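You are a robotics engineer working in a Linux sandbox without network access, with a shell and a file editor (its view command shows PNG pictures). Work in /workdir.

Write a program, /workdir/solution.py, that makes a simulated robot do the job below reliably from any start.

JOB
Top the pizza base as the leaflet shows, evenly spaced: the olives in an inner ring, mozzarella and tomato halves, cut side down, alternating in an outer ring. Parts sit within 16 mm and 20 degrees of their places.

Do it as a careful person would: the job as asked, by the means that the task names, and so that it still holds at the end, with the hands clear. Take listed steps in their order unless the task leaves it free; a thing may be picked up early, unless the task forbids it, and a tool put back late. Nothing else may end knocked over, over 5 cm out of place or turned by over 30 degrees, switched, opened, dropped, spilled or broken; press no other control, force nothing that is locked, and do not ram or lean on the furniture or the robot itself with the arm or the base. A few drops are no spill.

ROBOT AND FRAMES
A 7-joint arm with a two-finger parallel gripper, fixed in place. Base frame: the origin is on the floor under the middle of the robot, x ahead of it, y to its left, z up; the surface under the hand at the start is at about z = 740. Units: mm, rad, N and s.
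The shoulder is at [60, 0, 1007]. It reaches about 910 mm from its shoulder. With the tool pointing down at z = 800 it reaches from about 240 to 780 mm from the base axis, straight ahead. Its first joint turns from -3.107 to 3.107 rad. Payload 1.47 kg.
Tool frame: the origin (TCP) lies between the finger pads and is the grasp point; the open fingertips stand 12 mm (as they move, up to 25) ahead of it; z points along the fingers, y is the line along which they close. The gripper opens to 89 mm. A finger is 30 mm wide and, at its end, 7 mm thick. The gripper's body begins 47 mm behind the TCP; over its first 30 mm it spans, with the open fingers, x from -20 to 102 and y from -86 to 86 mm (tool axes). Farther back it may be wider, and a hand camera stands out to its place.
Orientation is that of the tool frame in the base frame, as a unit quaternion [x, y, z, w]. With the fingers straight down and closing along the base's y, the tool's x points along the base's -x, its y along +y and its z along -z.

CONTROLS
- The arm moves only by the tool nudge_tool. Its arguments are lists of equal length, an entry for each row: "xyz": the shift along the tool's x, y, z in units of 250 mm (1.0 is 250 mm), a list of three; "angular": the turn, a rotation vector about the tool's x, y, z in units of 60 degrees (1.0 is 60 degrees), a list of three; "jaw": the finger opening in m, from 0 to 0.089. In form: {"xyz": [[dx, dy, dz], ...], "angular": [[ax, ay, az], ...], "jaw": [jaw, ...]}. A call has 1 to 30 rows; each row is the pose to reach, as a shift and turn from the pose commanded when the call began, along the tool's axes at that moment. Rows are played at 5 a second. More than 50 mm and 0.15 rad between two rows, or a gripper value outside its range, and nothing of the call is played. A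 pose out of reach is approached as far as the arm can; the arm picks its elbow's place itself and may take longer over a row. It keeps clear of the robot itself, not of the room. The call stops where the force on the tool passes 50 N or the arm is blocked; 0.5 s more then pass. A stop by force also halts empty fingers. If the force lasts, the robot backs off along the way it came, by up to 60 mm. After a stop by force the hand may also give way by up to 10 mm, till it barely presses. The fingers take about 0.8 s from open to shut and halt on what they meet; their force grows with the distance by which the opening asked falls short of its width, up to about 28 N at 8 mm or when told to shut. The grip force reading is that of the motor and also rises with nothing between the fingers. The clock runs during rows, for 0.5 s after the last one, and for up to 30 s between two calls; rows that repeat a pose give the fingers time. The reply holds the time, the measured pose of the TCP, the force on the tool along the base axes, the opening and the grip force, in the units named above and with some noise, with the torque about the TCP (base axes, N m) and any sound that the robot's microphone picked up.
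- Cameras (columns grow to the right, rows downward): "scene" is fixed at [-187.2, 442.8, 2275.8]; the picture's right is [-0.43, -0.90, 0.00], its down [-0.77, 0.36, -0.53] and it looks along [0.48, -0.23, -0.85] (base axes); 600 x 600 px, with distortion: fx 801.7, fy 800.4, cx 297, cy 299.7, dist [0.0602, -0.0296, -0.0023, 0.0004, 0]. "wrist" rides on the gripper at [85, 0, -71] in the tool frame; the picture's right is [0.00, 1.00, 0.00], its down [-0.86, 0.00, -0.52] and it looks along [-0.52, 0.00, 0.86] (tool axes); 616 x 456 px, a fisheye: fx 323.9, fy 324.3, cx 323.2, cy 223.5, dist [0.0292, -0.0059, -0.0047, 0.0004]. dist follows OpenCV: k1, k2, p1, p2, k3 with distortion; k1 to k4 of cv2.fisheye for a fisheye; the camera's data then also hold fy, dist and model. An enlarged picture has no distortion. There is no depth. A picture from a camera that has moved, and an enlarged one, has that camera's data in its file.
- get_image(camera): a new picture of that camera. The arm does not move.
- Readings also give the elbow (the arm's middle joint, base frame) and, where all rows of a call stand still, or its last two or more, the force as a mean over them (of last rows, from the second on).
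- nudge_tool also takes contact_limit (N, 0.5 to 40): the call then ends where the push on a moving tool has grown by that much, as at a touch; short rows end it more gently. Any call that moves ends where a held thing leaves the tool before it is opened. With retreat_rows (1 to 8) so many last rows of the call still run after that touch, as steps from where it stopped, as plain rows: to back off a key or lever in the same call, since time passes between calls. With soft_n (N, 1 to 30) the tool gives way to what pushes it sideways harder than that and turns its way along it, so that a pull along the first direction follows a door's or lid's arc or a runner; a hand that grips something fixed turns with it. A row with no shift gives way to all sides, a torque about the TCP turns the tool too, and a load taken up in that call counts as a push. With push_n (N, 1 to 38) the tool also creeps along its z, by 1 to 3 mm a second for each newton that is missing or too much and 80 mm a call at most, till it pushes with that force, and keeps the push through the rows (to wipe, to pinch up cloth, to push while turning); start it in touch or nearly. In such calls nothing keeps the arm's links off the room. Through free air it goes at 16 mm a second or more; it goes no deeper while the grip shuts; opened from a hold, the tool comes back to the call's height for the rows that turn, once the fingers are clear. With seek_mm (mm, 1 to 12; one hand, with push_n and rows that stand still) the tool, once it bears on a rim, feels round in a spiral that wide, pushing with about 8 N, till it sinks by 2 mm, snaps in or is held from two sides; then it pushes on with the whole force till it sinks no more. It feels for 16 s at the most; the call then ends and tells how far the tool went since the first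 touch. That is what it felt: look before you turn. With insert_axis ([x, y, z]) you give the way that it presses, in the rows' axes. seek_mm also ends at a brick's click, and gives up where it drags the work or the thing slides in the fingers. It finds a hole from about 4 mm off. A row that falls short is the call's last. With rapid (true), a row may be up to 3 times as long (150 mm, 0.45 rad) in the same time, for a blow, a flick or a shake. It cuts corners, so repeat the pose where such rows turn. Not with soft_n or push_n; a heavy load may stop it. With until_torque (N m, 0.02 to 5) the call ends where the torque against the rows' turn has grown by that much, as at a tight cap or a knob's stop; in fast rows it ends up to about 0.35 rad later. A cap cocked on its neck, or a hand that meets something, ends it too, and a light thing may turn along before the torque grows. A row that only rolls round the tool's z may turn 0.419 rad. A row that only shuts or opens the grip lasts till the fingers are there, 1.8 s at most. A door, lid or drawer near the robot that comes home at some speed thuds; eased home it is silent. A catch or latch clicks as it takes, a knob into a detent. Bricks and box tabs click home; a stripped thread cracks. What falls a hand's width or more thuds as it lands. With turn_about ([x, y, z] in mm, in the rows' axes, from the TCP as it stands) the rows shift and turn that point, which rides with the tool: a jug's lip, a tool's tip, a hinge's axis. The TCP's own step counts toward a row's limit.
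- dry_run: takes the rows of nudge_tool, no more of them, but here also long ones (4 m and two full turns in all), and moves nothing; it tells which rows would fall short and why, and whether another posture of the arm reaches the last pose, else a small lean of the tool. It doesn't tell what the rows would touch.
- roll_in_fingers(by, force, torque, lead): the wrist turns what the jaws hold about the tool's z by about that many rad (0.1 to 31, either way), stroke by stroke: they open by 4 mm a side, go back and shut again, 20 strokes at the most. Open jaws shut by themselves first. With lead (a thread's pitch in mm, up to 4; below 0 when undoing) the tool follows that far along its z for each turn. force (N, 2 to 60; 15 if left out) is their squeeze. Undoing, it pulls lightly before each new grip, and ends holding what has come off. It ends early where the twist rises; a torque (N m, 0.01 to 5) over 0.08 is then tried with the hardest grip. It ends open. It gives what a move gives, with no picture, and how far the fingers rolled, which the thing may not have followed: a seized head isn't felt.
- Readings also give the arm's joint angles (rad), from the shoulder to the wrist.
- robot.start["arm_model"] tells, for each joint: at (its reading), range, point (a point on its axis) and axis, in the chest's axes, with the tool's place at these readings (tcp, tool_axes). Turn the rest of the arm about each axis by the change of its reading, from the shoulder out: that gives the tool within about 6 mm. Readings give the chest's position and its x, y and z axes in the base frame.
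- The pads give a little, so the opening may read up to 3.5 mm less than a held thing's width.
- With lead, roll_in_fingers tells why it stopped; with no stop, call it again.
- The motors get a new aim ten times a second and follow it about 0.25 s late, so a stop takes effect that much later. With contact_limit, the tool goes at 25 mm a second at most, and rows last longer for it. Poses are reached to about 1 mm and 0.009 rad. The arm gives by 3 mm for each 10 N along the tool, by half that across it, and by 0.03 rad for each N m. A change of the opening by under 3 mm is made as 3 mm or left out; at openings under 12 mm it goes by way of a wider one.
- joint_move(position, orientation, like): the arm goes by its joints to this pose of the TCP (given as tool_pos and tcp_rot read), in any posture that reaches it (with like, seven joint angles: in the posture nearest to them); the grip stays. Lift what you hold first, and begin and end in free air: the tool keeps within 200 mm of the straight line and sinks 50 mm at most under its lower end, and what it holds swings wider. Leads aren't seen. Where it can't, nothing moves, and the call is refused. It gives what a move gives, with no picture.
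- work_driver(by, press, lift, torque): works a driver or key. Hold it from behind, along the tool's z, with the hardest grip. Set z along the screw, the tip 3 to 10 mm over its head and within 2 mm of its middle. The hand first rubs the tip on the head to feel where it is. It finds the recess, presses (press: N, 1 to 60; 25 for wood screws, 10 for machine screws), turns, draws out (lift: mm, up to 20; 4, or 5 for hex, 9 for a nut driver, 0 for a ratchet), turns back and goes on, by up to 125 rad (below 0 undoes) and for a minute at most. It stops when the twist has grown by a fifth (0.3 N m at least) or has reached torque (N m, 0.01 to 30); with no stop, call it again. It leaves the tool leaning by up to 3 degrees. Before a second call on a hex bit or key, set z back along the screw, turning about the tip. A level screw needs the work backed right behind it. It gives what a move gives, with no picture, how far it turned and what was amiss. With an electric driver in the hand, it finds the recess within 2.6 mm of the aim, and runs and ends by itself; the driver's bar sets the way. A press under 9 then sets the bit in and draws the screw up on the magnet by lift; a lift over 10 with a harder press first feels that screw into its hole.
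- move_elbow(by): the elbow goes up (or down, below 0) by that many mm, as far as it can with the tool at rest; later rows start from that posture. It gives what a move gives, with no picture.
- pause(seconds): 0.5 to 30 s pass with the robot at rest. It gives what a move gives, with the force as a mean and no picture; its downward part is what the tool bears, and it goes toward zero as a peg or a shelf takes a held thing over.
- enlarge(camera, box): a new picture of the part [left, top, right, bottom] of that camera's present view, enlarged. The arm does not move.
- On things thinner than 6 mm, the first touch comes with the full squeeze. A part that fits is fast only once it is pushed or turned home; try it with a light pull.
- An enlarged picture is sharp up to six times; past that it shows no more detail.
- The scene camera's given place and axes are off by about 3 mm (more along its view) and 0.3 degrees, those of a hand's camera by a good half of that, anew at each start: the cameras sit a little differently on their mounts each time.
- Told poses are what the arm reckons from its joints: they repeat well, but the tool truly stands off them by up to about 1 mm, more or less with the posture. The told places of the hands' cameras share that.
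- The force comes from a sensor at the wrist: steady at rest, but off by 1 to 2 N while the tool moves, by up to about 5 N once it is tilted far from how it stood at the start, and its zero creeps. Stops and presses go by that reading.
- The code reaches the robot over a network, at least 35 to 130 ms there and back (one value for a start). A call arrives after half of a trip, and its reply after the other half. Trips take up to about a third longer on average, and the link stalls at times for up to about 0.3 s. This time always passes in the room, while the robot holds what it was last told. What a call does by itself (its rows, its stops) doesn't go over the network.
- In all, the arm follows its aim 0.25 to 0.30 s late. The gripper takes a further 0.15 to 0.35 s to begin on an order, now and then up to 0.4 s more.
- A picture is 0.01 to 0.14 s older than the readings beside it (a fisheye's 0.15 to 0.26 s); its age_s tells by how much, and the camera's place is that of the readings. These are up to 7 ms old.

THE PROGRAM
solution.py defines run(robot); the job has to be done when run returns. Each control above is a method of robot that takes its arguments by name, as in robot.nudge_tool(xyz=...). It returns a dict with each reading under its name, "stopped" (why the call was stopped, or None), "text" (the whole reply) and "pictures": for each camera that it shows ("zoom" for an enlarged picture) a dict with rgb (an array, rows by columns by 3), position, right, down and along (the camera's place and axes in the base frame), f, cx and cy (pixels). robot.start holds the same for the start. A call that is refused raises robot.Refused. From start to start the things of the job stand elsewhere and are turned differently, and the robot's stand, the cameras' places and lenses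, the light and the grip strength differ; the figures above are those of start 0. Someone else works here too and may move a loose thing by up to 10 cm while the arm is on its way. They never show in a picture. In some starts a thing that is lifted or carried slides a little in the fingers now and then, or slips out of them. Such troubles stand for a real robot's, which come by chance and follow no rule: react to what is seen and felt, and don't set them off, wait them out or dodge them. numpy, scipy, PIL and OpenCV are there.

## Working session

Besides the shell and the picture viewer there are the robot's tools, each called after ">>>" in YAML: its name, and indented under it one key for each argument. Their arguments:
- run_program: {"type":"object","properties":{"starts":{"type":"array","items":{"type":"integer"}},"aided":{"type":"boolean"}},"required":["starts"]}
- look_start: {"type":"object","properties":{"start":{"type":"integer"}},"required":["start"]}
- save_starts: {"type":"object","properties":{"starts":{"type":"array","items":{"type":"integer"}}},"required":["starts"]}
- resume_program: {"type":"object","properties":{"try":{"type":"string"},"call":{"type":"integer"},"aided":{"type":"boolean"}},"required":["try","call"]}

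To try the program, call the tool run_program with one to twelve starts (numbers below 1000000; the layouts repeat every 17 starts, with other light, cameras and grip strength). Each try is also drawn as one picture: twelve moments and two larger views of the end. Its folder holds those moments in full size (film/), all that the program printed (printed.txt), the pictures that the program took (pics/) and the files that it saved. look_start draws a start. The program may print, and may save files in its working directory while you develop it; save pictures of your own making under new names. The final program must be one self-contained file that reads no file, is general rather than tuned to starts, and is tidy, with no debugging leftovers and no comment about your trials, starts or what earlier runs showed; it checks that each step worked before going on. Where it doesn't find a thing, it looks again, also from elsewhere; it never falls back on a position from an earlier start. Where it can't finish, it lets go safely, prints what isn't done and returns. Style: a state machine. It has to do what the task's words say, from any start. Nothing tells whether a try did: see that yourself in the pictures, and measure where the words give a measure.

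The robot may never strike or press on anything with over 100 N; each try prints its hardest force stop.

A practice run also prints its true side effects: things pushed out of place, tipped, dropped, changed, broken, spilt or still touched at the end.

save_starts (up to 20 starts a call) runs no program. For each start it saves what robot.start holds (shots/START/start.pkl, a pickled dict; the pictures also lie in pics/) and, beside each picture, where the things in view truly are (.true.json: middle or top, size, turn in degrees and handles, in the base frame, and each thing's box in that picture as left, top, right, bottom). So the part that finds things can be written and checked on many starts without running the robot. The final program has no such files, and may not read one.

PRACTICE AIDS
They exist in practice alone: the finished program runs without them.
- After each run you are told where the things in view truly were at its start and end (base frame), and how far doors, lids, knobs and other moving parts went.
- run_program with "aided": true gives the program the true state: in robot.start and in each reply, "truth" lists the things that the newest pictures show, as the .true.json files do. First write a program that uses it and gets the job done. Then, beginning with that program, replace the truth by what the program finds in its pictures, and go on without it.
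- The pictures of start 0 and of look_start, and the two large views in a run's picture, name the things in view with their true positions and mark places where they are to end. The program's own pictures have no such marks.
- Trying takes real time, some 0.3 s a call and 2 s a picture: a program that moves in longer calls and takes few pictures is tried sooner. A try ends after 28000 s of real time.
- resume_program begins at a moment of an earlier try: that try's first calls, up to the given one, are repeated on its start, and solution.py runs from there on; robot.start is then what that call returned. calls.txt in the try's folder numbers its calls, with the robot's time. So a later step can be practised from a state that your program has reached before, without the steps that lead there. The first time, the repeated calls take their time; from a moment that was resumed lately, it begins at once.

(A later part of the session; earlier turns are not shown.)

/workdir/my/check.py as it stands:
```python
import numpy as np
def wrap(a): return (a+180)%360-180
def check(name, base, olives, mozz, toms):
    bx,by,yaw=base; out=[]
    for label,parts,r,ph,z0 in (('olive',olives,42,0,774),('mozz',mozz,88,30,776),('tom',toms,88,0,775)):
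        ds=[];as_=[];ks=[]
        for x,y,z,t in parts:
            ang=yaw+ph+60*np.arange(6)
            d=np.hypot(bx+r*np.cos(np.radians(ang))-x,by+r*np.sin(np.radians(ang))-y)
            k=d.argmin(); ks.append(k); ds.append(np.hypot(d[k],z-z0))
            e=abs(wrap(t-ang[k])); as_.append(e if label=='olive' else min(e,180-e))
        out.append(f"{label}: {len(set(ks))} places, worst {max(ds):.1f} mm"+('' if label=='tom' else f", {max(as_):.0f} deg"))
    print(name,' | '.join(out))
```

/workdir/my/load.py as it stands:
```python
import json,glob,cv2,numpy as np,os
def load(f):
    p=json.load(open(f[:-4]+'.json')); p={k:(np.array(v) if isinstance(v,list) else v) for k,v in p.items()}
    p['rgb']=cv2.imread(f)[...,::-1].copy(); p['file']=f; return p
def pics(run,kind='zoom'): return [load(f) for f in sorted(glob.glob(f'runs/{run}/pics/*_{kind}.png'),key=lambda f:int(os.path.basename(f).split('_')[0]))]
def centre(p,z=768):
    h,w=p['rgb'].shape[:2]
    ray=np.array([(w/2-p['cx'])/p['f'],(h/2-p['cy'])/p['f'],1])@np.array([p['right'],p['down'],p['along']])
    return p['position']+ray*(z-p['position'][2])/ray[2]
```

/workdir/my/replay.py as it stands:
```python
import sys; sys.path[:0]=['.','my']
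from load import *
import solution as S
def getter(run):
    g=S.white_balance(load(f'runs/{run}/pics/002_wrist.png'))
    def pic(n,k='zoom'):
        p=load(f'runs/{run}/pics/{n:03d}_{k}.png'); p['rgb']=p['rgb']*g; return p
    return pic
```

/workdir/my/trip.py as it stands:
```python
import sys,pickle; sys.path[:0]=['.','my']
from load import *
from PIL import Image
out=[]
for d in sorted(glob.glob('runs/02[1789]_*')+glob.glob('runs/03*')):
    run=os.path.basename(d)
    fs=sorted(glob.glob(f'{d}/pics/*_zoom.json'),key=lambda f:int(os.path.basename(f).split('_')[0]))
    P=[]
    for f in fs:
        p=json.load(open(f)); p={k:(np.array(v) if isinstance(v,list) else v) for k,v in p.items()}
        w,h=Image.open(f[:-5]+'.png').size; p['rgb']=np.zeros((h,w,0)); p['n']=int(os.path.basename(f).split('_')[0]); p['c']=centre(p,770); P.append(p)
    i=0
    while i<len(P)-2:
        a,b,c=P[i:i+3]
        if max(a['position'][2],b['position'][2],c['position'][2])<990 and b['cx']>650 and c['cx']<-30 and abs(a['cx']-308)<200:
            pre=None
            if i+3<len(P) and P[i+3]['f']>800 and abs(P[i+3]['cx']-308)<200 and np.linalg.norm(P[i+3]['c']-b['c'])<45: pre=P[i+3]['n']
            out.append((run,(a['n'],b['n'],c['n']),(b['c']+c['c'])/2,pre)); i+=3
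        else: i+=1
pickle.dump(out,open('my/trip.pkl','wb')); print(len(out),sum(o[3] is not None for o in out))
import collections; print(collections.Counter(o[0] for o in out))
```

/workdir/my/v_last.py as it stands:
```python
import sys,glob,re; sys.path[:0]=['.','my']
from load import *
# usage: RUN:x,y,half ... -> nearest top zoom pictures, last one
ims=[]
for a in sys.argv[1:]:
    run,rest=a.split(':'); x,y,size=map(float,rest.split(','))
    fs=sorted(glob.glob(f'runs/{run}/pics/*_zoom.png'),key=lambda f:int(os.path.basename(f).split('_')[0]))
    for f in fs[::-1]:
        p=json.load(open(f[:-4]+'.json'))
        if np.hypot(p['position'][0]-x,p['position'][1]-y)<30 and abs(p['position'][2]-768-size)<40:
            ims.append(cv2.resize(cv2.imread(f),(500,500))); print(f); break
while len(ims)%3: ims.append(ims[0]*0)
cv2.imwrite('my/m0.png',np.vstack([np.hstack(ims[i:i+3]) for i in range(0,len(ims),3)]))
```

```bash
cd /workdir; md5sum solution.py
python3 - <<'E'
import sys; sys.path.insert(0,'my')
from check import check
check(212,(605,-20,-90),[(608,24,774,90),(606,-60,774,-90),(640,2,774,30),(571,2,774,150),(569,-40,774,-150),(645,-41,774,-30)],[(649,58,776,-114),(695,-17,776,-2),(561,59,776,-55),(562,-93,776,57),(648,-94,776,122),(517,-17,776,-173)],[(529,26,775,0),(682,26,775,0),(682,-60,775,0)])
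check(213,(605,-70,-90),[(605,-28,774,90),(606,-112,774,-90),(641,-50,774,31),(570,-49,774,150),(569,-92,774,-150),(642,-91,774,-30)],[(561,-146,776,-120),(562,6,776,-57),(695,-69,776,7),(650,7,776,58),(650,-145,776,122),(519,-70,776,-172)],[(682,-26,775,0),(681,-113,775,0),(530,-25,775,0)])
check(214,(605,-70,-90),[(606,-112,774,-90),(605,-29,774,90),(643,-50,774,30),(568,-48,774,150),(569,-92,774,-149),(641,-91,774,-30)],[(562,-147,776,-129),(562,8,776,-62),(650,-146,776,-56),(650,6,776,60),(694,-70,776,-177),(517,-70,776,-178)],[(529,-25,775,0),(528,-115,775,0),(683,-26,775,0)])
check(215,(655,-20,-90),[(652,-63,774,-90),(652,23,774,90),(690,0,774,30),(616,-1,774,150),(618,-41,774,-149),(687,-42,774,-30)],[(610,-95,776,-124),(697,-98,776,-58),(698,58,776,62),(610,56,776,122),(743,-22,776,175),(567,-23,776,-176)],[(576,22,775,0),(731,24,775,0),(576,-66,775,0)])
check(216,(605,30,-90),[(606,72,774,90),(606,-13,774,-89),(641,50,774,31),(569,51,774,150),(569,9,774,-150),(641,9,774,-30)],[(651,107,776,-117),(649,-47,776,-63),(518,30,776,7),(561,107,776,116),(561,-46,776,-122),(693,30,776,-178)],[(528,73,775,0),(682,73,775,0),(682,-14,775,0)])
check(227,(605,-120,-90),[(643,-101,774,30),(641,-141,774,-30),(607,-80,774,90),(570,-100,774,150),(568,-144,774,-151),(605,-164,774,-90)],[(563,-198,776,-123),(562,-44,776,-63),(518,-122,776,-2),(653,-198,776,116),(695,-121,776,180),(651,-46,776,-124)],[(605,-208,775,0),(530,-164,775,0),(684,-77,775,0)])
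E
python3 my/v_last.py 030_start212:590,-20,310 030_start213:590,-70,310 030_start214:590,-70,310 030_start215:640,-20,310 030_start216:590,30,310 030_start227:590,-120,310
python3 my/trip.py >/dev/null; python3 - <<'E'
import sys,pickle; sys.path[:0]=['/workdir','/workdir/my']
from replay import *
T=pickle.load(open('my/trip.pkl','rb'))
for run in ('030_start212','030_start227'):
    print(run,[(t[1][0],t[2].round()[:2].astype(int).tolist(),t[3]) for t in T if t[0]==run])
E
grep -n joint_move runs/030_start212/calls.txt
```

```text
1295705b94356b20037443cb5ef9fc1b  solution.py
212 olive: 6 places, worst 3.6 mm, 0 deg | mozz: 6 places, worst 3.6 mm, 7 deg | tom: 3 places, worst 4.1 mm
213 olive: 6 places, worst 1.4 mm, 1 deg | mozz: 6 places, worst 2.2 mm, 8 deg | tom: 3 places, worst 1.6 mm
214 olive: 6 places, worst 1.9 mm, 1 deg | mozz: 6 places, worst 2.1 mm, 9 deg | tom: 3 places, worst 1.8 mm
215 olive: 6 places, worst 4.5 mm, 1 deg | mozz: 6 places, worst 3.0 mm, 5 deg | tom: 3 places, worst 3.4 mm
216 olive: 6 places, worst 1.4 mm, 1 deg | mozz: 6 places, worst 2.2 mm, 7 deg | tom: 3 places, worst 1.3 mm
227 olive: 6 places, worst 3.1 mm, 1 deg | mozz: 6 places, worst 4.4 mm, 4 deg | tom: 3 places, worst 3.0 mm
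runs/030_start212/pics/615_zoom.png
runs/030_start213/pics/683_zoom.png
runs/030_start214/pics/570_zoom.png
runs/030_start215/pics/573_zoom.png
runs/030_start216/pics/629_zoom.png
runs/030_start227/pics/639_zoom.png
030_start212 [(33, [644, -363], 42), (60, [658, -40], None), (67, [646, -305], 76), (93, [582, -39], None), (100, [588, -361], 109), (125, [653, 3], None), (132, [643, -242], 140), (156, [584, 4], None), (162, [583, -301], 171), (186, [619, -60], None), (192, [587, -242], 201), (239, [605, -93], 247), (262, [620, 25], None), (270, [720, 322], 279), (293, [574, -95], None), (299, [724, 262], 308), (322, [660, -94], None), (328, [721, 203], 337), (351, [530, -17], None), (357, [663, 325], 365), (379, [661, 59], None), (385, [660, 267], 394), (408, [706, -16], None), (414, [664, 204], 422), (436, [575, 60], None), (444, [564, 323], 452), (466, [618, 72], None), (472, [567, 263], 481), (494, [619, -108], None), (500, [564, 203], 509), (522, [542, -65], None), (529, [502, 294], 537), (550, [695, 27], None), (557, [426, 289], 565), (579, [542, 27], None), (586, [418, 221], 594), (609, [695, -62], None)]
030_start227 [(33, [644, -465], 42), (59, [618, -168], None), (67, [648, -405], 76), (93, [582, -147], None), (100, [587, -466], 109), (119, [644, -345], 128), (143, [583, -101], None), (150, [584, -403], 159), (174, [655, -143], None), (181, [588, -344], 189), (205, [657, -103], None), (238, [656, -409], 249), (263, [620, -81], None), (272, [720, 222], 280), (294, [665, -202], None), (301, [725, 160], 309), (323, [708, -124], None), (330, [722, 102], 338), (352, [664, -46], None), (358, [665, 224], 367), (381, [575, -202], None), (387, [661, 165], 395), (409, [575, -45], None), (415, [664, 103], 424), (437, [531, -124], None), (446, [564, 222], 454), (468, [542, -78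], None), (474, [569, 160], 482), (496, [618, -34], None), (502, [565, 102], 510), (524, [696, -167], None), (530, [508, 224], 538), (552, [617, -214], None), (558, [438, 221], 566), (581, [369, -121], 589), (604, [543, -169], None), (610, [397, 112], 618), (633, [697, -79], None)]
3:3 4.7 s joint_move
180:180 282.9 s joint_move
562:562 887.8 s joint_move
```

View /workdir/my/m0.png

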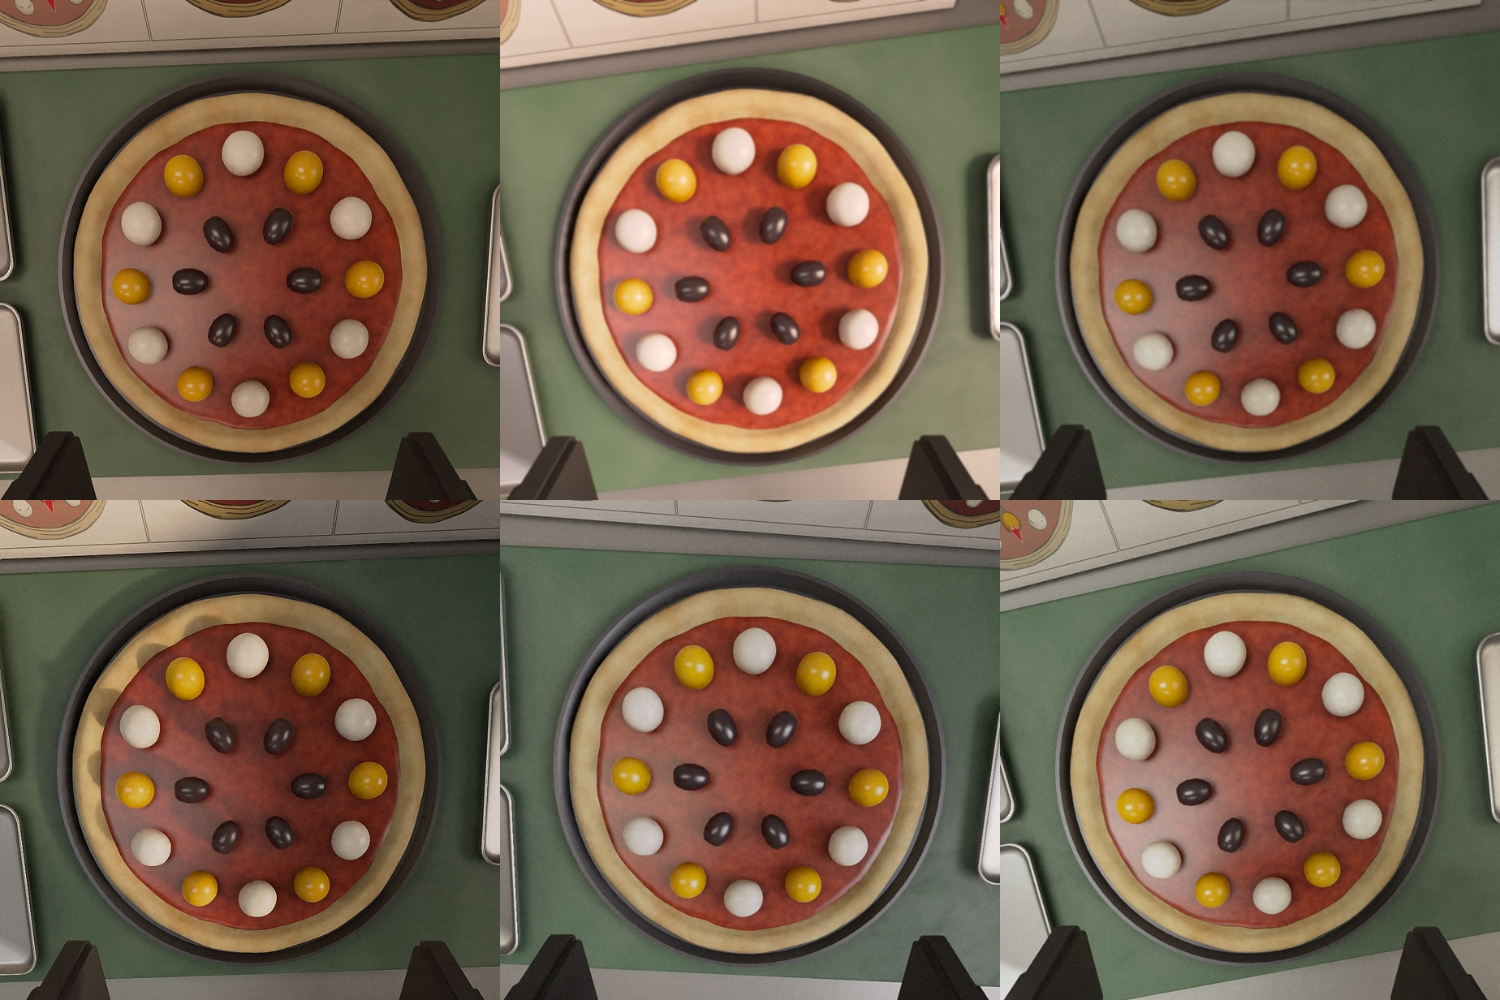

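>>> run_program:
  starts: [217,218,219,220,221,222]

```text
start 217: the program ran to its end; ended at 862 s after 544 calls; force stops 0; side effects: none; picture: runs/031_start217/film.png
truly, at the start (base frame, mm): pizza base middle [605.0, -120.0, 764.0], turned -90.0 degrees; black olive middle [577.0, -339.0, 767.0], turned -90.0 degrees; black olive middle [573.0, -398.0, 767.0], turned -23.0 degrees; black olive middle [577.0, -459.0, 767.0], turned 44.0 degrees; black olive middle [633.0, -341.0, 767.0], turned 111.0 degrees; black olive middle [637.0, -402.0, 767.0], turned 178.0 degrees; black olive middle [634.0, -459.0, 767.0], turned -115.0 degrees; mozzarella ball middle [655.0, 220.0, 769.0], turned -90.0 degrees; mozzarella ball middle [651.0, 162.0, 769.0], turned -23.0 degrees; mozzarella ball middle [655.0, 101.0, 769.0], turned 44.0 degrees; mozzarella ball middle [711.0, 219.0, 769.0], turned 111.0 degrees; mozzarella ball middle [715.0, 158.0, 769.0], turned 178.0 degrees; mozzarella ball middle [711.0, 101.0, 769.0], turned -115.0 degrees; cherry tomato half middle [428.0, 207.0, 750.0], turned 169.0 degrees; cherry tomato half middle [418.0, 147.0, 750.0], turned 51.0 degrees; cherry tomato half middle [430.0, 86.0, 756.0], turned 92.0 degrees
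truly, at the end (base frame, mm): pizza base middle [605.0, -120.0, 764.0], turned -90.0 degrees; black olive middle [604.0, -82.0, 774.0], turned 90.0 degrees; black olive middle [641.0, -144.0, 774.0], turned -30.0 degrees; black olive middle [642.0, -100.0, 774.0], turned 30.0 degrees; black olive middle [567.0, -101.0, 774.0], turned 150.0 degrees; black olive middle [569.0, -142.0, 774.0], turned -150.0 degrees; black olive middle [605.0, -165.0, 774.0], turned -90.0 degrees; mozzarella ball middle [562.0, -197.0, 776.0], turned -119.0 degrees; mozzarella ball middle [648.0, -198.0, 776.0], turned -63.0 degrees; mozzarella ball middle [561.0, -47.0, 776.0], turned -56.0 degrees; mozzarella ball middle [650.0, -44.0, 776.0], turned 60.0 degrees; mozzarella ball middle [690.0, -121.0, 776.0], turned 178.0 degrees; mozzarella ball middle [518.0, -123.0, 776.0], turned -174.0 degrees; cherry tomato half middle [679.0, -76.0, 775.0], turned 110.0 degrees; cherry tomato half middle [527.0, -78.0, 775.0], turned 101.0 degrees; cherry tomato half middle [680.0, -165.0, 775.0], turned -156.0 degrees
The pizza is topped.

start 218: the program ran to its end; ended at 805 s after 521 calls; force stops 0; side effects: none; picture: runs/031_start218/film.png
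truly, at the start (base frame, mm): pizza base middle [655.0, -70.0, 764.0], turned -90.0 degrees; black olive middle [627.0, -289.0, 767.0], turned -90.0 degrees; black olive middle [623.0, -348.0, 767.0], turned -23.0 degrees; black olive middle [627.0, -409.0, 767.0], turned 44.0 degrees; black olive middle [683.0, -291.0, 767.0], turned 111.0 degrees; black olive middle [687.0, -352.0, 767.0], turned 178.0 degrees; black olive middle [684.0, -409.0, 767.0], turned -115.0 degrees; mozzarella ball middle [705.0, 270.0, 769.0], turned -90.0 degrees; mozzarella ball middle [701.0, 212.0, 769.0], turned -23.0 degrees; mozzarella ball middle [705.0, 151.0, 769.0], turned 44.0 degrees; mozzarella ball middle [761.0, 269.0, 769.0], turned 111.0 degrees; mozzarella ball middle [765.0, 208.0, 769.0], turned 178.0 degrees; mozzarella ball middle [761.0, 151.0, 769.0], turned -115.0 degrees; cherry tomato half middle [552.0, 253.0, 768.0], turned 93.0 degrees; cherry tomato half middle [445.0, 256.0, 750.0], turned 126.0 degrees; cherry tomato half middle [451.0, 111.0, 750.0], turned 176.0 degrees
truly, at the end (base frame, mm): pizza base middle [655.0, -70.0, 764.0], turned -90.0 degrees; black olive middle [655.0, -32.0, 774.0], turned 90.0 degrees; black olive middle [692.0, -94.0, 774.0], turned -30.0 degrees; black olive middle [693.0, -51.0, 774.0], turned 30.0 degrees; black olive middle [618.0, -51.0, 774.0], turned 150.0 degrees; black olive middle [620.0, -94.0, 774.0], turned -150.0 degrees; black olive middle [656.0, -116.0, 774.0], turned -90.0 degrees; mozzarella ball middle [701.0, 5.0, 776.0], turned -119.0 degrees; mozzarella ball middle [700.0, -148.0, 776.0], turned -59.0 degrees; mozzarella ball middle [612.0, -148.0, 776.0], turned 64.0 degrees; mozzarella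 ball middle [612.0, 4.0, 776.0], turned 117.0 degrees; mozzarella ball middle [744.0, -72.0, 776.0], turned -178.0 degrees; mozzarella ball middle [569.0, -72.0, 776.0], turned -175.0 degrees; cherry tomato half middle [579.0, -28.0, 775.0], turned 62.0 degrees; cherry tomato half middle [731.0, -115.0, 775.0], turned 78.0 degrees; cherry tomato half middle [730.0, -27.0, 775.0], turned 146.0 degrees
The pizza is topped.

start 219: the program ran to its end; ended at 878 s after 581 calls; force stops 0; side effects: none; picture: runs/031_start219/film.png
truly, at the start (base frame, mm): pizza base middle [605.0, -70.0, 764.0], turned -90.0 degrees; black olive middle [577.0, -290.0, 767.0], turned -90.0 degrees; black olive middle [573.0, -348.0, 767.0], turned -23.0 degrees; black olive middle [577.0, -409.0, 767.0], turned 44.0 degrees; black olive middle [633.0, -292.0, 767.0], turned 111.0 degrees; black olive middle [637.0, -352.0, 767.0], turned 178.0 degrees; black olive middle [634.0, -409.0, 767.0], turned -115.0 degrees; mozzarella ball middle [655.0, 270.0, 769.0], turned -90.0 degrees; mozzarella ball middle [651.0, 212.0, 769.0], turned -23.0 degrees; mozzarella ball middle [655.0, 151.0, 769.0], turned 44.0 degrees; mozzarella ball middle [711.0, 269.0, 769.0], turned 111.0 degrees; mozzarella ball middle [715.0, 208.0, 769.0], turned 178.0 degrees; mozzarella ball middle [711.0, 150.0, 769.0], turned -115.0 degrees; cherry tomato half middle [414.0, 233.0, 750.0], turned -147.0 degrees; cherry tomato half middle [495.0, 212.0, 768.0], turned -23.0 degrees; cherry tomato half middle [403.0, 110.0, 750.0], turned 140.0 degrees
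truly, at the end (base frame, mm): pizza base middle [605.0, -70.0, 764.0], turned -90.0 degrees; black olive middle [607.0, -26.0, 774.0], turned 90.0 degrees; black olive middle [607.0, -111.0, 774.0], turned -90.0 degrees; black olive middle [643.0, -49.0, 774.0], turned 30.0 degrees; black olive middle [572.0, -49.0, 774.0], turned 150.0 degrees; black olive middle [569.0, -91.0, 774.0], turned -150.0 degrees; black olive middle [645.0, -92.0, 774.0], turned -29.0 degrees; mozzarella ball middle [518.0, -68.0, 776.0], turned -175.0 degrees; mozzarella ball middle [562.0, 7.0, 776.0], turned -63.0 degrees; mozzarella ball middle [696.0, -67.0, 776.0], turned 0.0 degrees; mozzarella ball middle [563.0, -145.0, 776.0], turned 58.0 degrees; mozzarella ball middle [650.0, -145.0, 776.0], turned 117.0 degrees; mozzarella ball middle [651.0, 7.0, 776.0], turned -115.0 degrees; cherry tomato half middle [685.0, -113.0, 775.0], turned 168.0 degrees; cherry tomato half middle [684.0, -26.0, 775.0], turned -71.0 degrees; cherry tomato half middle [532.0, -24.0, 775.0], turned 139.0 degrees
The pizza is topped.

start 220: the program ran to its end; ended at 838 s after 560 calls; force stops 0; side effects: none; picture: runs/031_start220/film.png
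truly, at the start (base frame, mm): pizza base middle [655.0, -120.0, 764.0], turned -90.0 degrees; black olive middle [627.0, -339.0, 767.0], turned -90.0 degrees; black olive middle [623.0, -398.0, 767.0], turned -23.0 degrees; black olive middle [627.0, -459.0, 767.0], turned 44.0 degrees; black olive middle [683.0, -341.0, 767.0], turned 111.0 degrees; black olive middle [687.0, -402.0, 767.0], turned 178.0 degrees; black olive middle [684.0, -459.0, 767.0], turned -115.0 degrees; mozzarella ball middle [705.0, 220.0, 769.0], turned -90.0 degrees; mozzarella ball middle [701.0, 162.0, 769.0], turned -23.0 degrees; mozzarella ball middle [705.0, 101.0, 769.0], turned 44.0 degrees; mozzarella ball middle [761.0, 219.0, 769.0], turned 111.0 degrees; mozzarella ball middle [765.0, 158.0, 769.0], turned 178.0 degrees; mozzarella ball middle [761.0, 101.0, 769.0], turned -115.0 degrees; cherry tomato half middle [474.0, 202.0, 750.0], turned -1.0 degrees; cherry tomato half middle [555.0, 197.0, 768.0], turned -158.0 degrees; cherry tomato half middle [549.0, 101.0, 768.0], turned 44.0 degrees
truly, at the end (base frame, mm): pizza base middle [655.0, -120.0, 764.0], turned -90.0 degrees; black olive middle [690.0, -102.0, 774.0], turned 30.0 degrees; black olive middle [692.0, -144.0, 774.0], turned -30.0 degrees; black olive middle [655.0, -80.0, 774.0], turned 90.0 degrees; black olive middle [617.0, -101.0, 774.0], turned 150.0 degrees; black olive middle [620.0, -144.0, 774.0], turned -150.0 degrees; black olive middle [655.0, -165.0, 774.0], turned -90.0 degrees; mozzarella ball middle [701.0, -43.0, 776.0], turned -123.0 degrees; mozzarella ball middle [699.0, -199.0, 776.0], turned -59.0 degrees; mozzarella ball middle [744.0, -122.0, 776.0], turned 3.0 degrees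; mozzarella ball middle [611.0, -46.0, 776.0], turned 122.0 degrees; mozzarella ball middle [566.0, -122.0, 776.0], turned -173.0 degrees; mozzarella ball middle [613.0, -197.0, 776.0], turned -117.0 degrees; cherry tomato half middle [731.0, -166.0, 775.0], turned -32.0 degrees; cherry tomato half middle [732.0, -77.0, 775.0], turned 179.0 degrees; cherry tomato half middle [577.0, -78.0, 775.0], turned 20.0 degrees
olive: the fingers hold nothing
The pizza is topped.

start 221: the program ran to its end; ended at 819 s after 544 calls; force stops 0; side effects: none; picture: runs/031_start221/film.png
truly, at the start (base frame, mm): pizza base middle [646.0, 30.0, 764.0], turned 18.0 degrees; black olive middle [627.0, -189.0, 767.0], turned -90.0 degrees; black olive middle [623.0, -248.0, 767.0], turned -23.0 degrees; black olive middle [627.0, -309.0, 767.0], turned 44.0 degrees; black olive middle [683.0, -191.0, 767.0], turned 111.0 degrees; black olive middle [687.0, -252.0, 767.0], turned 178.0 degrees; black olive middle [684.0, -309.0, 767.0], turned -115.0 degrees; mozzarella ball middle [705.0, 370.0, 769.0], turned -90.0 degrees; mozzarella ball middle [701.0, 312.0, 769.0], turned -23.0 degrees; mozzarella ball middle [705.0, 251.0, 769.0], turned 44.0 degrees; mozzarella ball middle [761.0, 369.0, 769.0], turned 111.0 degrees; mozzarella ball middle [765.0, 308.0, 769.0], turned 178.0 degrees; mozzarella ball middle [761.0, 251.0, 769.0], turned -115.0 degrees; cherry tomato half middle [549.0, 370.0, 768.0], turned -90.0 degrees; cherry tomato half middle [481.0, 358.0, 756.0], turned 54.0 degrees; cherry tomato half middle [465.0, 268.0, 750.0], turned 161.0 degrees
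truly, at the end (base frame, mm): pizza base middle [646.0, 30.0, 764.0], turned 18.0 degrees; black olive middle [638.0, -11.0, 774.0], turned -102.0 degrees; black olive middle [654.0, 71.0, 774.0], turned 78.0 degrees; black olive middle [685.0, 44.0, 774.0], turned 17.0 degrees; black olive middle [616.0, 58.0, 774.0], turned 138.0 degrees; black olive middle [606.0, 18.0, 774.0], turned -162.0 degrees; black olive middle [678.0, 2.0, 774.0], turned -42.0 degrees; mozzarella ball middle [704.0, 96.0, 776.0], turned -129.0 degrees; mozzarella ball middle [733.0, 13.0, 776.0], turned -14.0 degrees; mozzarella ball middle [673.0, -52.0, 776.0], turned -68.0 degrees; mozzarella ball middle [619.0, 115.0, 776.0], turned 107.0 degrees; mozzarella ball middle [560.0, 49.0, 776.0], turned 168.0 degrees; mozzarella ball middle [587.0, -35.0, 776.0], turned -124.0 degrees; cherry tomato half middle [580.0, 90.0, 775.0], turned -118.0 degrees; cherry tomato half middle [732.0, 58.0, 775.0], turned 148.0 degrees; cherry tomato half middle [711.0, -29.0, 775.0], turned -176.0 degrees
The pizza is topped.

start 222: the program ran to its end; ended at 919 s after 559 calls; force stops 0; side effects: none; picture: runs/031_start222/film.png
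truly, at the start (base frame, mm): pizza base middle [605.0, -20.0, 764.0], turned -90.0 degrees; black olive middle [577.0, -239.0, 767.0], turned -90.0 degrees; black olive middle [573.0, -298.0, 767.0], turned -23.0 degrees; black olive middle [577.0, -359.0, 767.0], turned 44.0 degrees; black olive middle [633.0, -241.0, 767.0], turned 111.0 degrees; black olive middle [637.0, -302.0, 767.0], turned 178.0 degrees; black olive middle [634.0, -359.0, 767.0], turned -115.0 degrees; mozzarella ball middle [655.0, 320.0, 769.0], turned -90.0 degrees; mozzarella ball middle [651.0, 262.0, 769.0], turned -23.0 degrees; mozzarella ball middle [655.0, 201.0, 769.0], turned 44.0 degrees; mozzarella ball middle [711.0, 319.0, 769.0], turned 111.0 degrees; mozzarella ball middle [715.0, 258.0, 769.0], turned 178.0 degrees; mozzarella ball middle [711.0, 201.0, 769.0], turned -115.0 degrees; cherry tomato half middle [411.0, 262.0, 751.0], turned -87.0 degrees; cherry tomato half middle [493.0, 298.0, 768.0], turned -11.0 degrees; cherry tomato half middle [499.0, 201.0, 768.0], turned 44.0 degrees
truly, at the end (base frame, mm): pizza base middle [605.0, -20.0, 764.0], turned -90.0 degrees; black olive middle [607.0, -62.0, 774.0], turned -90.0 degrees; black olive middle [642.0, -41.0, 774.0], turned -30.0 degrees; black olive middle [644.0, 0.0, 774.0], turned 30.0 degrees; black olive middle [570.0, 1.0, 774.0], turned 150.0 degrees; black olive middle [570.0, -41.0, 774.0], turned -149.0 degrees; black olive middle [607.0, 19.0, 774.0], turned 89.0 degrees; mozzarella ball middle [563.0, -97.0, 776.0], turned -121.0 degrees; mozzarella ball middle [650.0, -95.0, 776.0], turned -60.0 degrees; mozzarella ball middle [694.0, -20.0, 776.0], turned 6.0 degrees; mozzarella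 ball middle [562.0, 56.0, 776.0], turned 110.0 degrees; mozzarella ball middle [517.0, -21.0, 776.0], turned -174.0 degrees; mozzarella ball middle [651.0, 55.0, 776.0], turned -118.0 degrees; cherry tomato half middle [683.0, 23.0, 775.0], turned 161.0 degrees; cherry tomato half middle [530.0, 24.0, 775.0], turned -49.0 degrees; cherry tomato half middle [530.0, -63.0, 775.0], turned -16.0 degrees
olive: the fingers hold nothing
The pizza is topped.
```

```bash
cd /workdir; md5sum solution.py
python3 - <<'E'
import sys; sys.path.insert(0,'my')
from check import check
check(217,(605,-120,-90),[(604,-82,774,90),(641,-144,774,-30),(642,-100,774,30),(567,-101,774,150),(569,-142,774,-150),(605,-165,774,-90)],[(562,-197,776,-119),(648,-198,776,-63),(561,-47,776,-56),(650,-44,776,60),(690,-121,776,178),(518,-123,776,-174)],[(679,-76,775,0),(527,-78,775,0),(680,-165,775,0)])
check(218,(655,-70,-90),[(655,-32,774,90),(692,-94,774,-30),(693,-51,774,30),(618,-51,774,150),(620,-94,774,-150),(656,-116,774,-90)],[(701,5,776,-119),(700,-148,776,-59),(612,-148,776,64),(612,4,776,117),(744,-72,776,-178),(569,-72,776,-175)],[(579,-28,775,0),(731,-115,775,0),(730,-27,775,0)])
check(219,(605,-70,-90),[(607,-26,774,90),(607,-111,774,-90),(643,-49,774,30),(572,-49,774,150),(569,-91,774,-150),(645,-92,774,-29)],[(518,-68,776,-175),(562,7,776,-63),(696,-67,776,0),(563,-145,776,58),(650,-145,776,117),(651,7,776,-115)],[(685,-113,775,0),(684,-26,775,0),(532,-24,775,0)])
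check(220,(655,-120,-90),[(690,-102,774,30),(692,-144,774,-30),(655,-80,774,90),(617,-101,774,150),(620,-144,774,-150),(655,-165,774,-90)],[(701,-43,776,-123),(699,-199,776,-59),(744,-122,776,3),(611,-46,776,122),(566,-122,776,-173),(613,-197,776,-117)],[(731,-166,775,0),(732,-77,775,0),(577,-78,775,0)])
check(221,(646,30,18),[(638,-11,774,-102),(654,71,774,78),(685,44,774,17),(616,58,774,138),(606,18,774,-162),(678,2,774,-42)],[(704,96,776,-129),(733,13,776,-14),(673,-52,776,-68),(619,115,776,107),(560,49,776,168),(587,-35,776,-124)],[(580,90,775,0),(732,58,775,0),(711,-29,775,0)])
check(222,(605,-20,-90),[(607,-62,774,-90),(642,-41,774,-30),(644,0,774,30),(570,1,774,150),(570,-41,774,-149),(607,19,774,89)],[(563,-97,776,-121),(650,-95,776,-60),(694,-20,776,6),(562,56,776,110),(517,-21,776,-174),(651,55,776,-118)],[(683,23,775,0),(530,24,775,0),(530,-63,775,0)])
E
python3 my/v_last.py 031_start217:590,-120,310 031_start218:640,-70,310 031_start219:590,-70,310 031_start220:640,-120,310 031_start221:631,30,310 031_start222:590,-20,310
python3 my/trip.py >/dev/null; python3 - <<'E'
import sys,pickle; sys.path[:0]=['/workdir','/workdir/my']
from replay import *
T=pickle.load(open('my/trip.pkl','rb'))
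for run in ('031_start219','031_start220','031_start222'):
    print(run,[(t[1][0],t[2].round()[:2].astype(int).tolist(),t[3]) for t in T if t[0]==run and (t[1][0]<290 or run[-3:]=='219')])
E
grep -c joint_move runs/031_*/calls.txt
```

```text
1295705b94356b20037443cb5ef9fc1b  solution.py
217 olive: 6 places, worst 4.1 mm, 0 deg | mozz: 6 places, worst 3.2 mm, 6 deg | tom: 3 places, worst 2.7 mm
218 olive: 6 places, worst 4.1 mm, 0 deg | mozz: 6 places, worst 2.8 mm, 5 deg | tom: 3 places, worst 2.0 mm
219 olive: 6 places, worst 3.8 mm, 1 deg | mozz: 6 places, worst 4.2 mm, 5 deg | tom: 3 places, worst 3.9 mm
220 olive: 6 places, worst 3.3 mm, 0 deg | mozz: 6 places, worst 2.8 mm, 7 deg | tom: 3 places, worst 2.7 mm
221 olive: 6 places, worst 1.4 mm, 1 deg | mozz: 6 places, worst 1.7 mm, 8 deg | tom: 3 places, worst 2.4 mm
222 olive: 6 places, worst 3.6 mm, 1 deg | mozz: 6 places, worst 2.3 mm, 10 deg | tom: 3 places, worst 2.1 mm
runs/031_start217/pics/596_zoom.png
runs/031_start218/pics/571_zoom.png
runs/031_start219/pics/633_zoom.png
runs/031_start220/pics/611_zoom.png
runs/031_start221/pics/596_zoom.png
runs/031_start222/pics/612_zoom.png
031_start219 [(33, [643, -413], 42), (58, [659, -90], None), (66, [646, -355], 75), (92, [581, -91], None), (99, [587, -414], 108), (124, [656, -47], None), (131, [644, -291], 139), (155, [585, -46], None), (161, [583, -351], 170), (185, [620, -112], None), (191, [587, -291], 200), (216, [620, -23], None), (225, [719, 274], 233), (248, [576, -146], None), (254, [723, 212], 263), (277, [663, -145], None), (283, [721, 154], 292), (306, [664, 11], None), (312, [663, 274], 320), (335, [532, -67], None), (341, [663, 155], 349), (363, [707, -68], None), (371, [563, 275], None), (378, [567, 214], None), (384, [565, 155], None), (390, [503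, 218], None), (396, [409, 242], None), (403, [400, 117], None), (432, [730, 209], 440), (454, [575, 10], None), (462, [564, 274], 470), (484, [619, 22], None), (490, [567, 213], 499), (512, [620, -159], None), (518, [564, 154], 527), (540, [543, -112], None), (546, [504, 218], 555), (568, [697, -24], None), (575, [408, 241], 583), (597, [698, -112], None), (604, [400, 117], 612), (626, [544, -22], None)]
031_start220 [(33, [690, -466], 42), (58, [667, -171], None), (66, [694, -408], 75), (91, [631, -149], None), (98, [634, -465], 107), (123, [667, -85], None), (130, [691, -347], 139), (148, [631, -405], 157), (172, [706, -149], None), (179, [635, -346], 187), (203, [702, -106], None), (236, [694, -445], 244), (259, [629, -103], None), (267, [771, 218], 276)]
031_start222 [(33, [643, -366], 42), (53, [646, -307], 63), (80, [583, -43], None), (87, [586, -364], 96), (112, [658, 0], None), (119, [643, -243], 128), (143, [582, 3], None), (150, [582, -303], 159), (174, [657, -41], None), (180, [587, -243], 189), (204, [620, -65], None), (210, [655, -335], 219), (235, [621, 20], None), (244, [720, 321], 252), (267, [575, 57], None), (273, [724, 261], 281)]
runs/031_start217/calls.txt:2
runs/031_start218/calls.txt:2
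runs/031_start219/calls.txt:2
runs/031_start220/calls.txt:2
runs/031_start221/calls.txt:2
runs/031_start222/calls.txt:2
```

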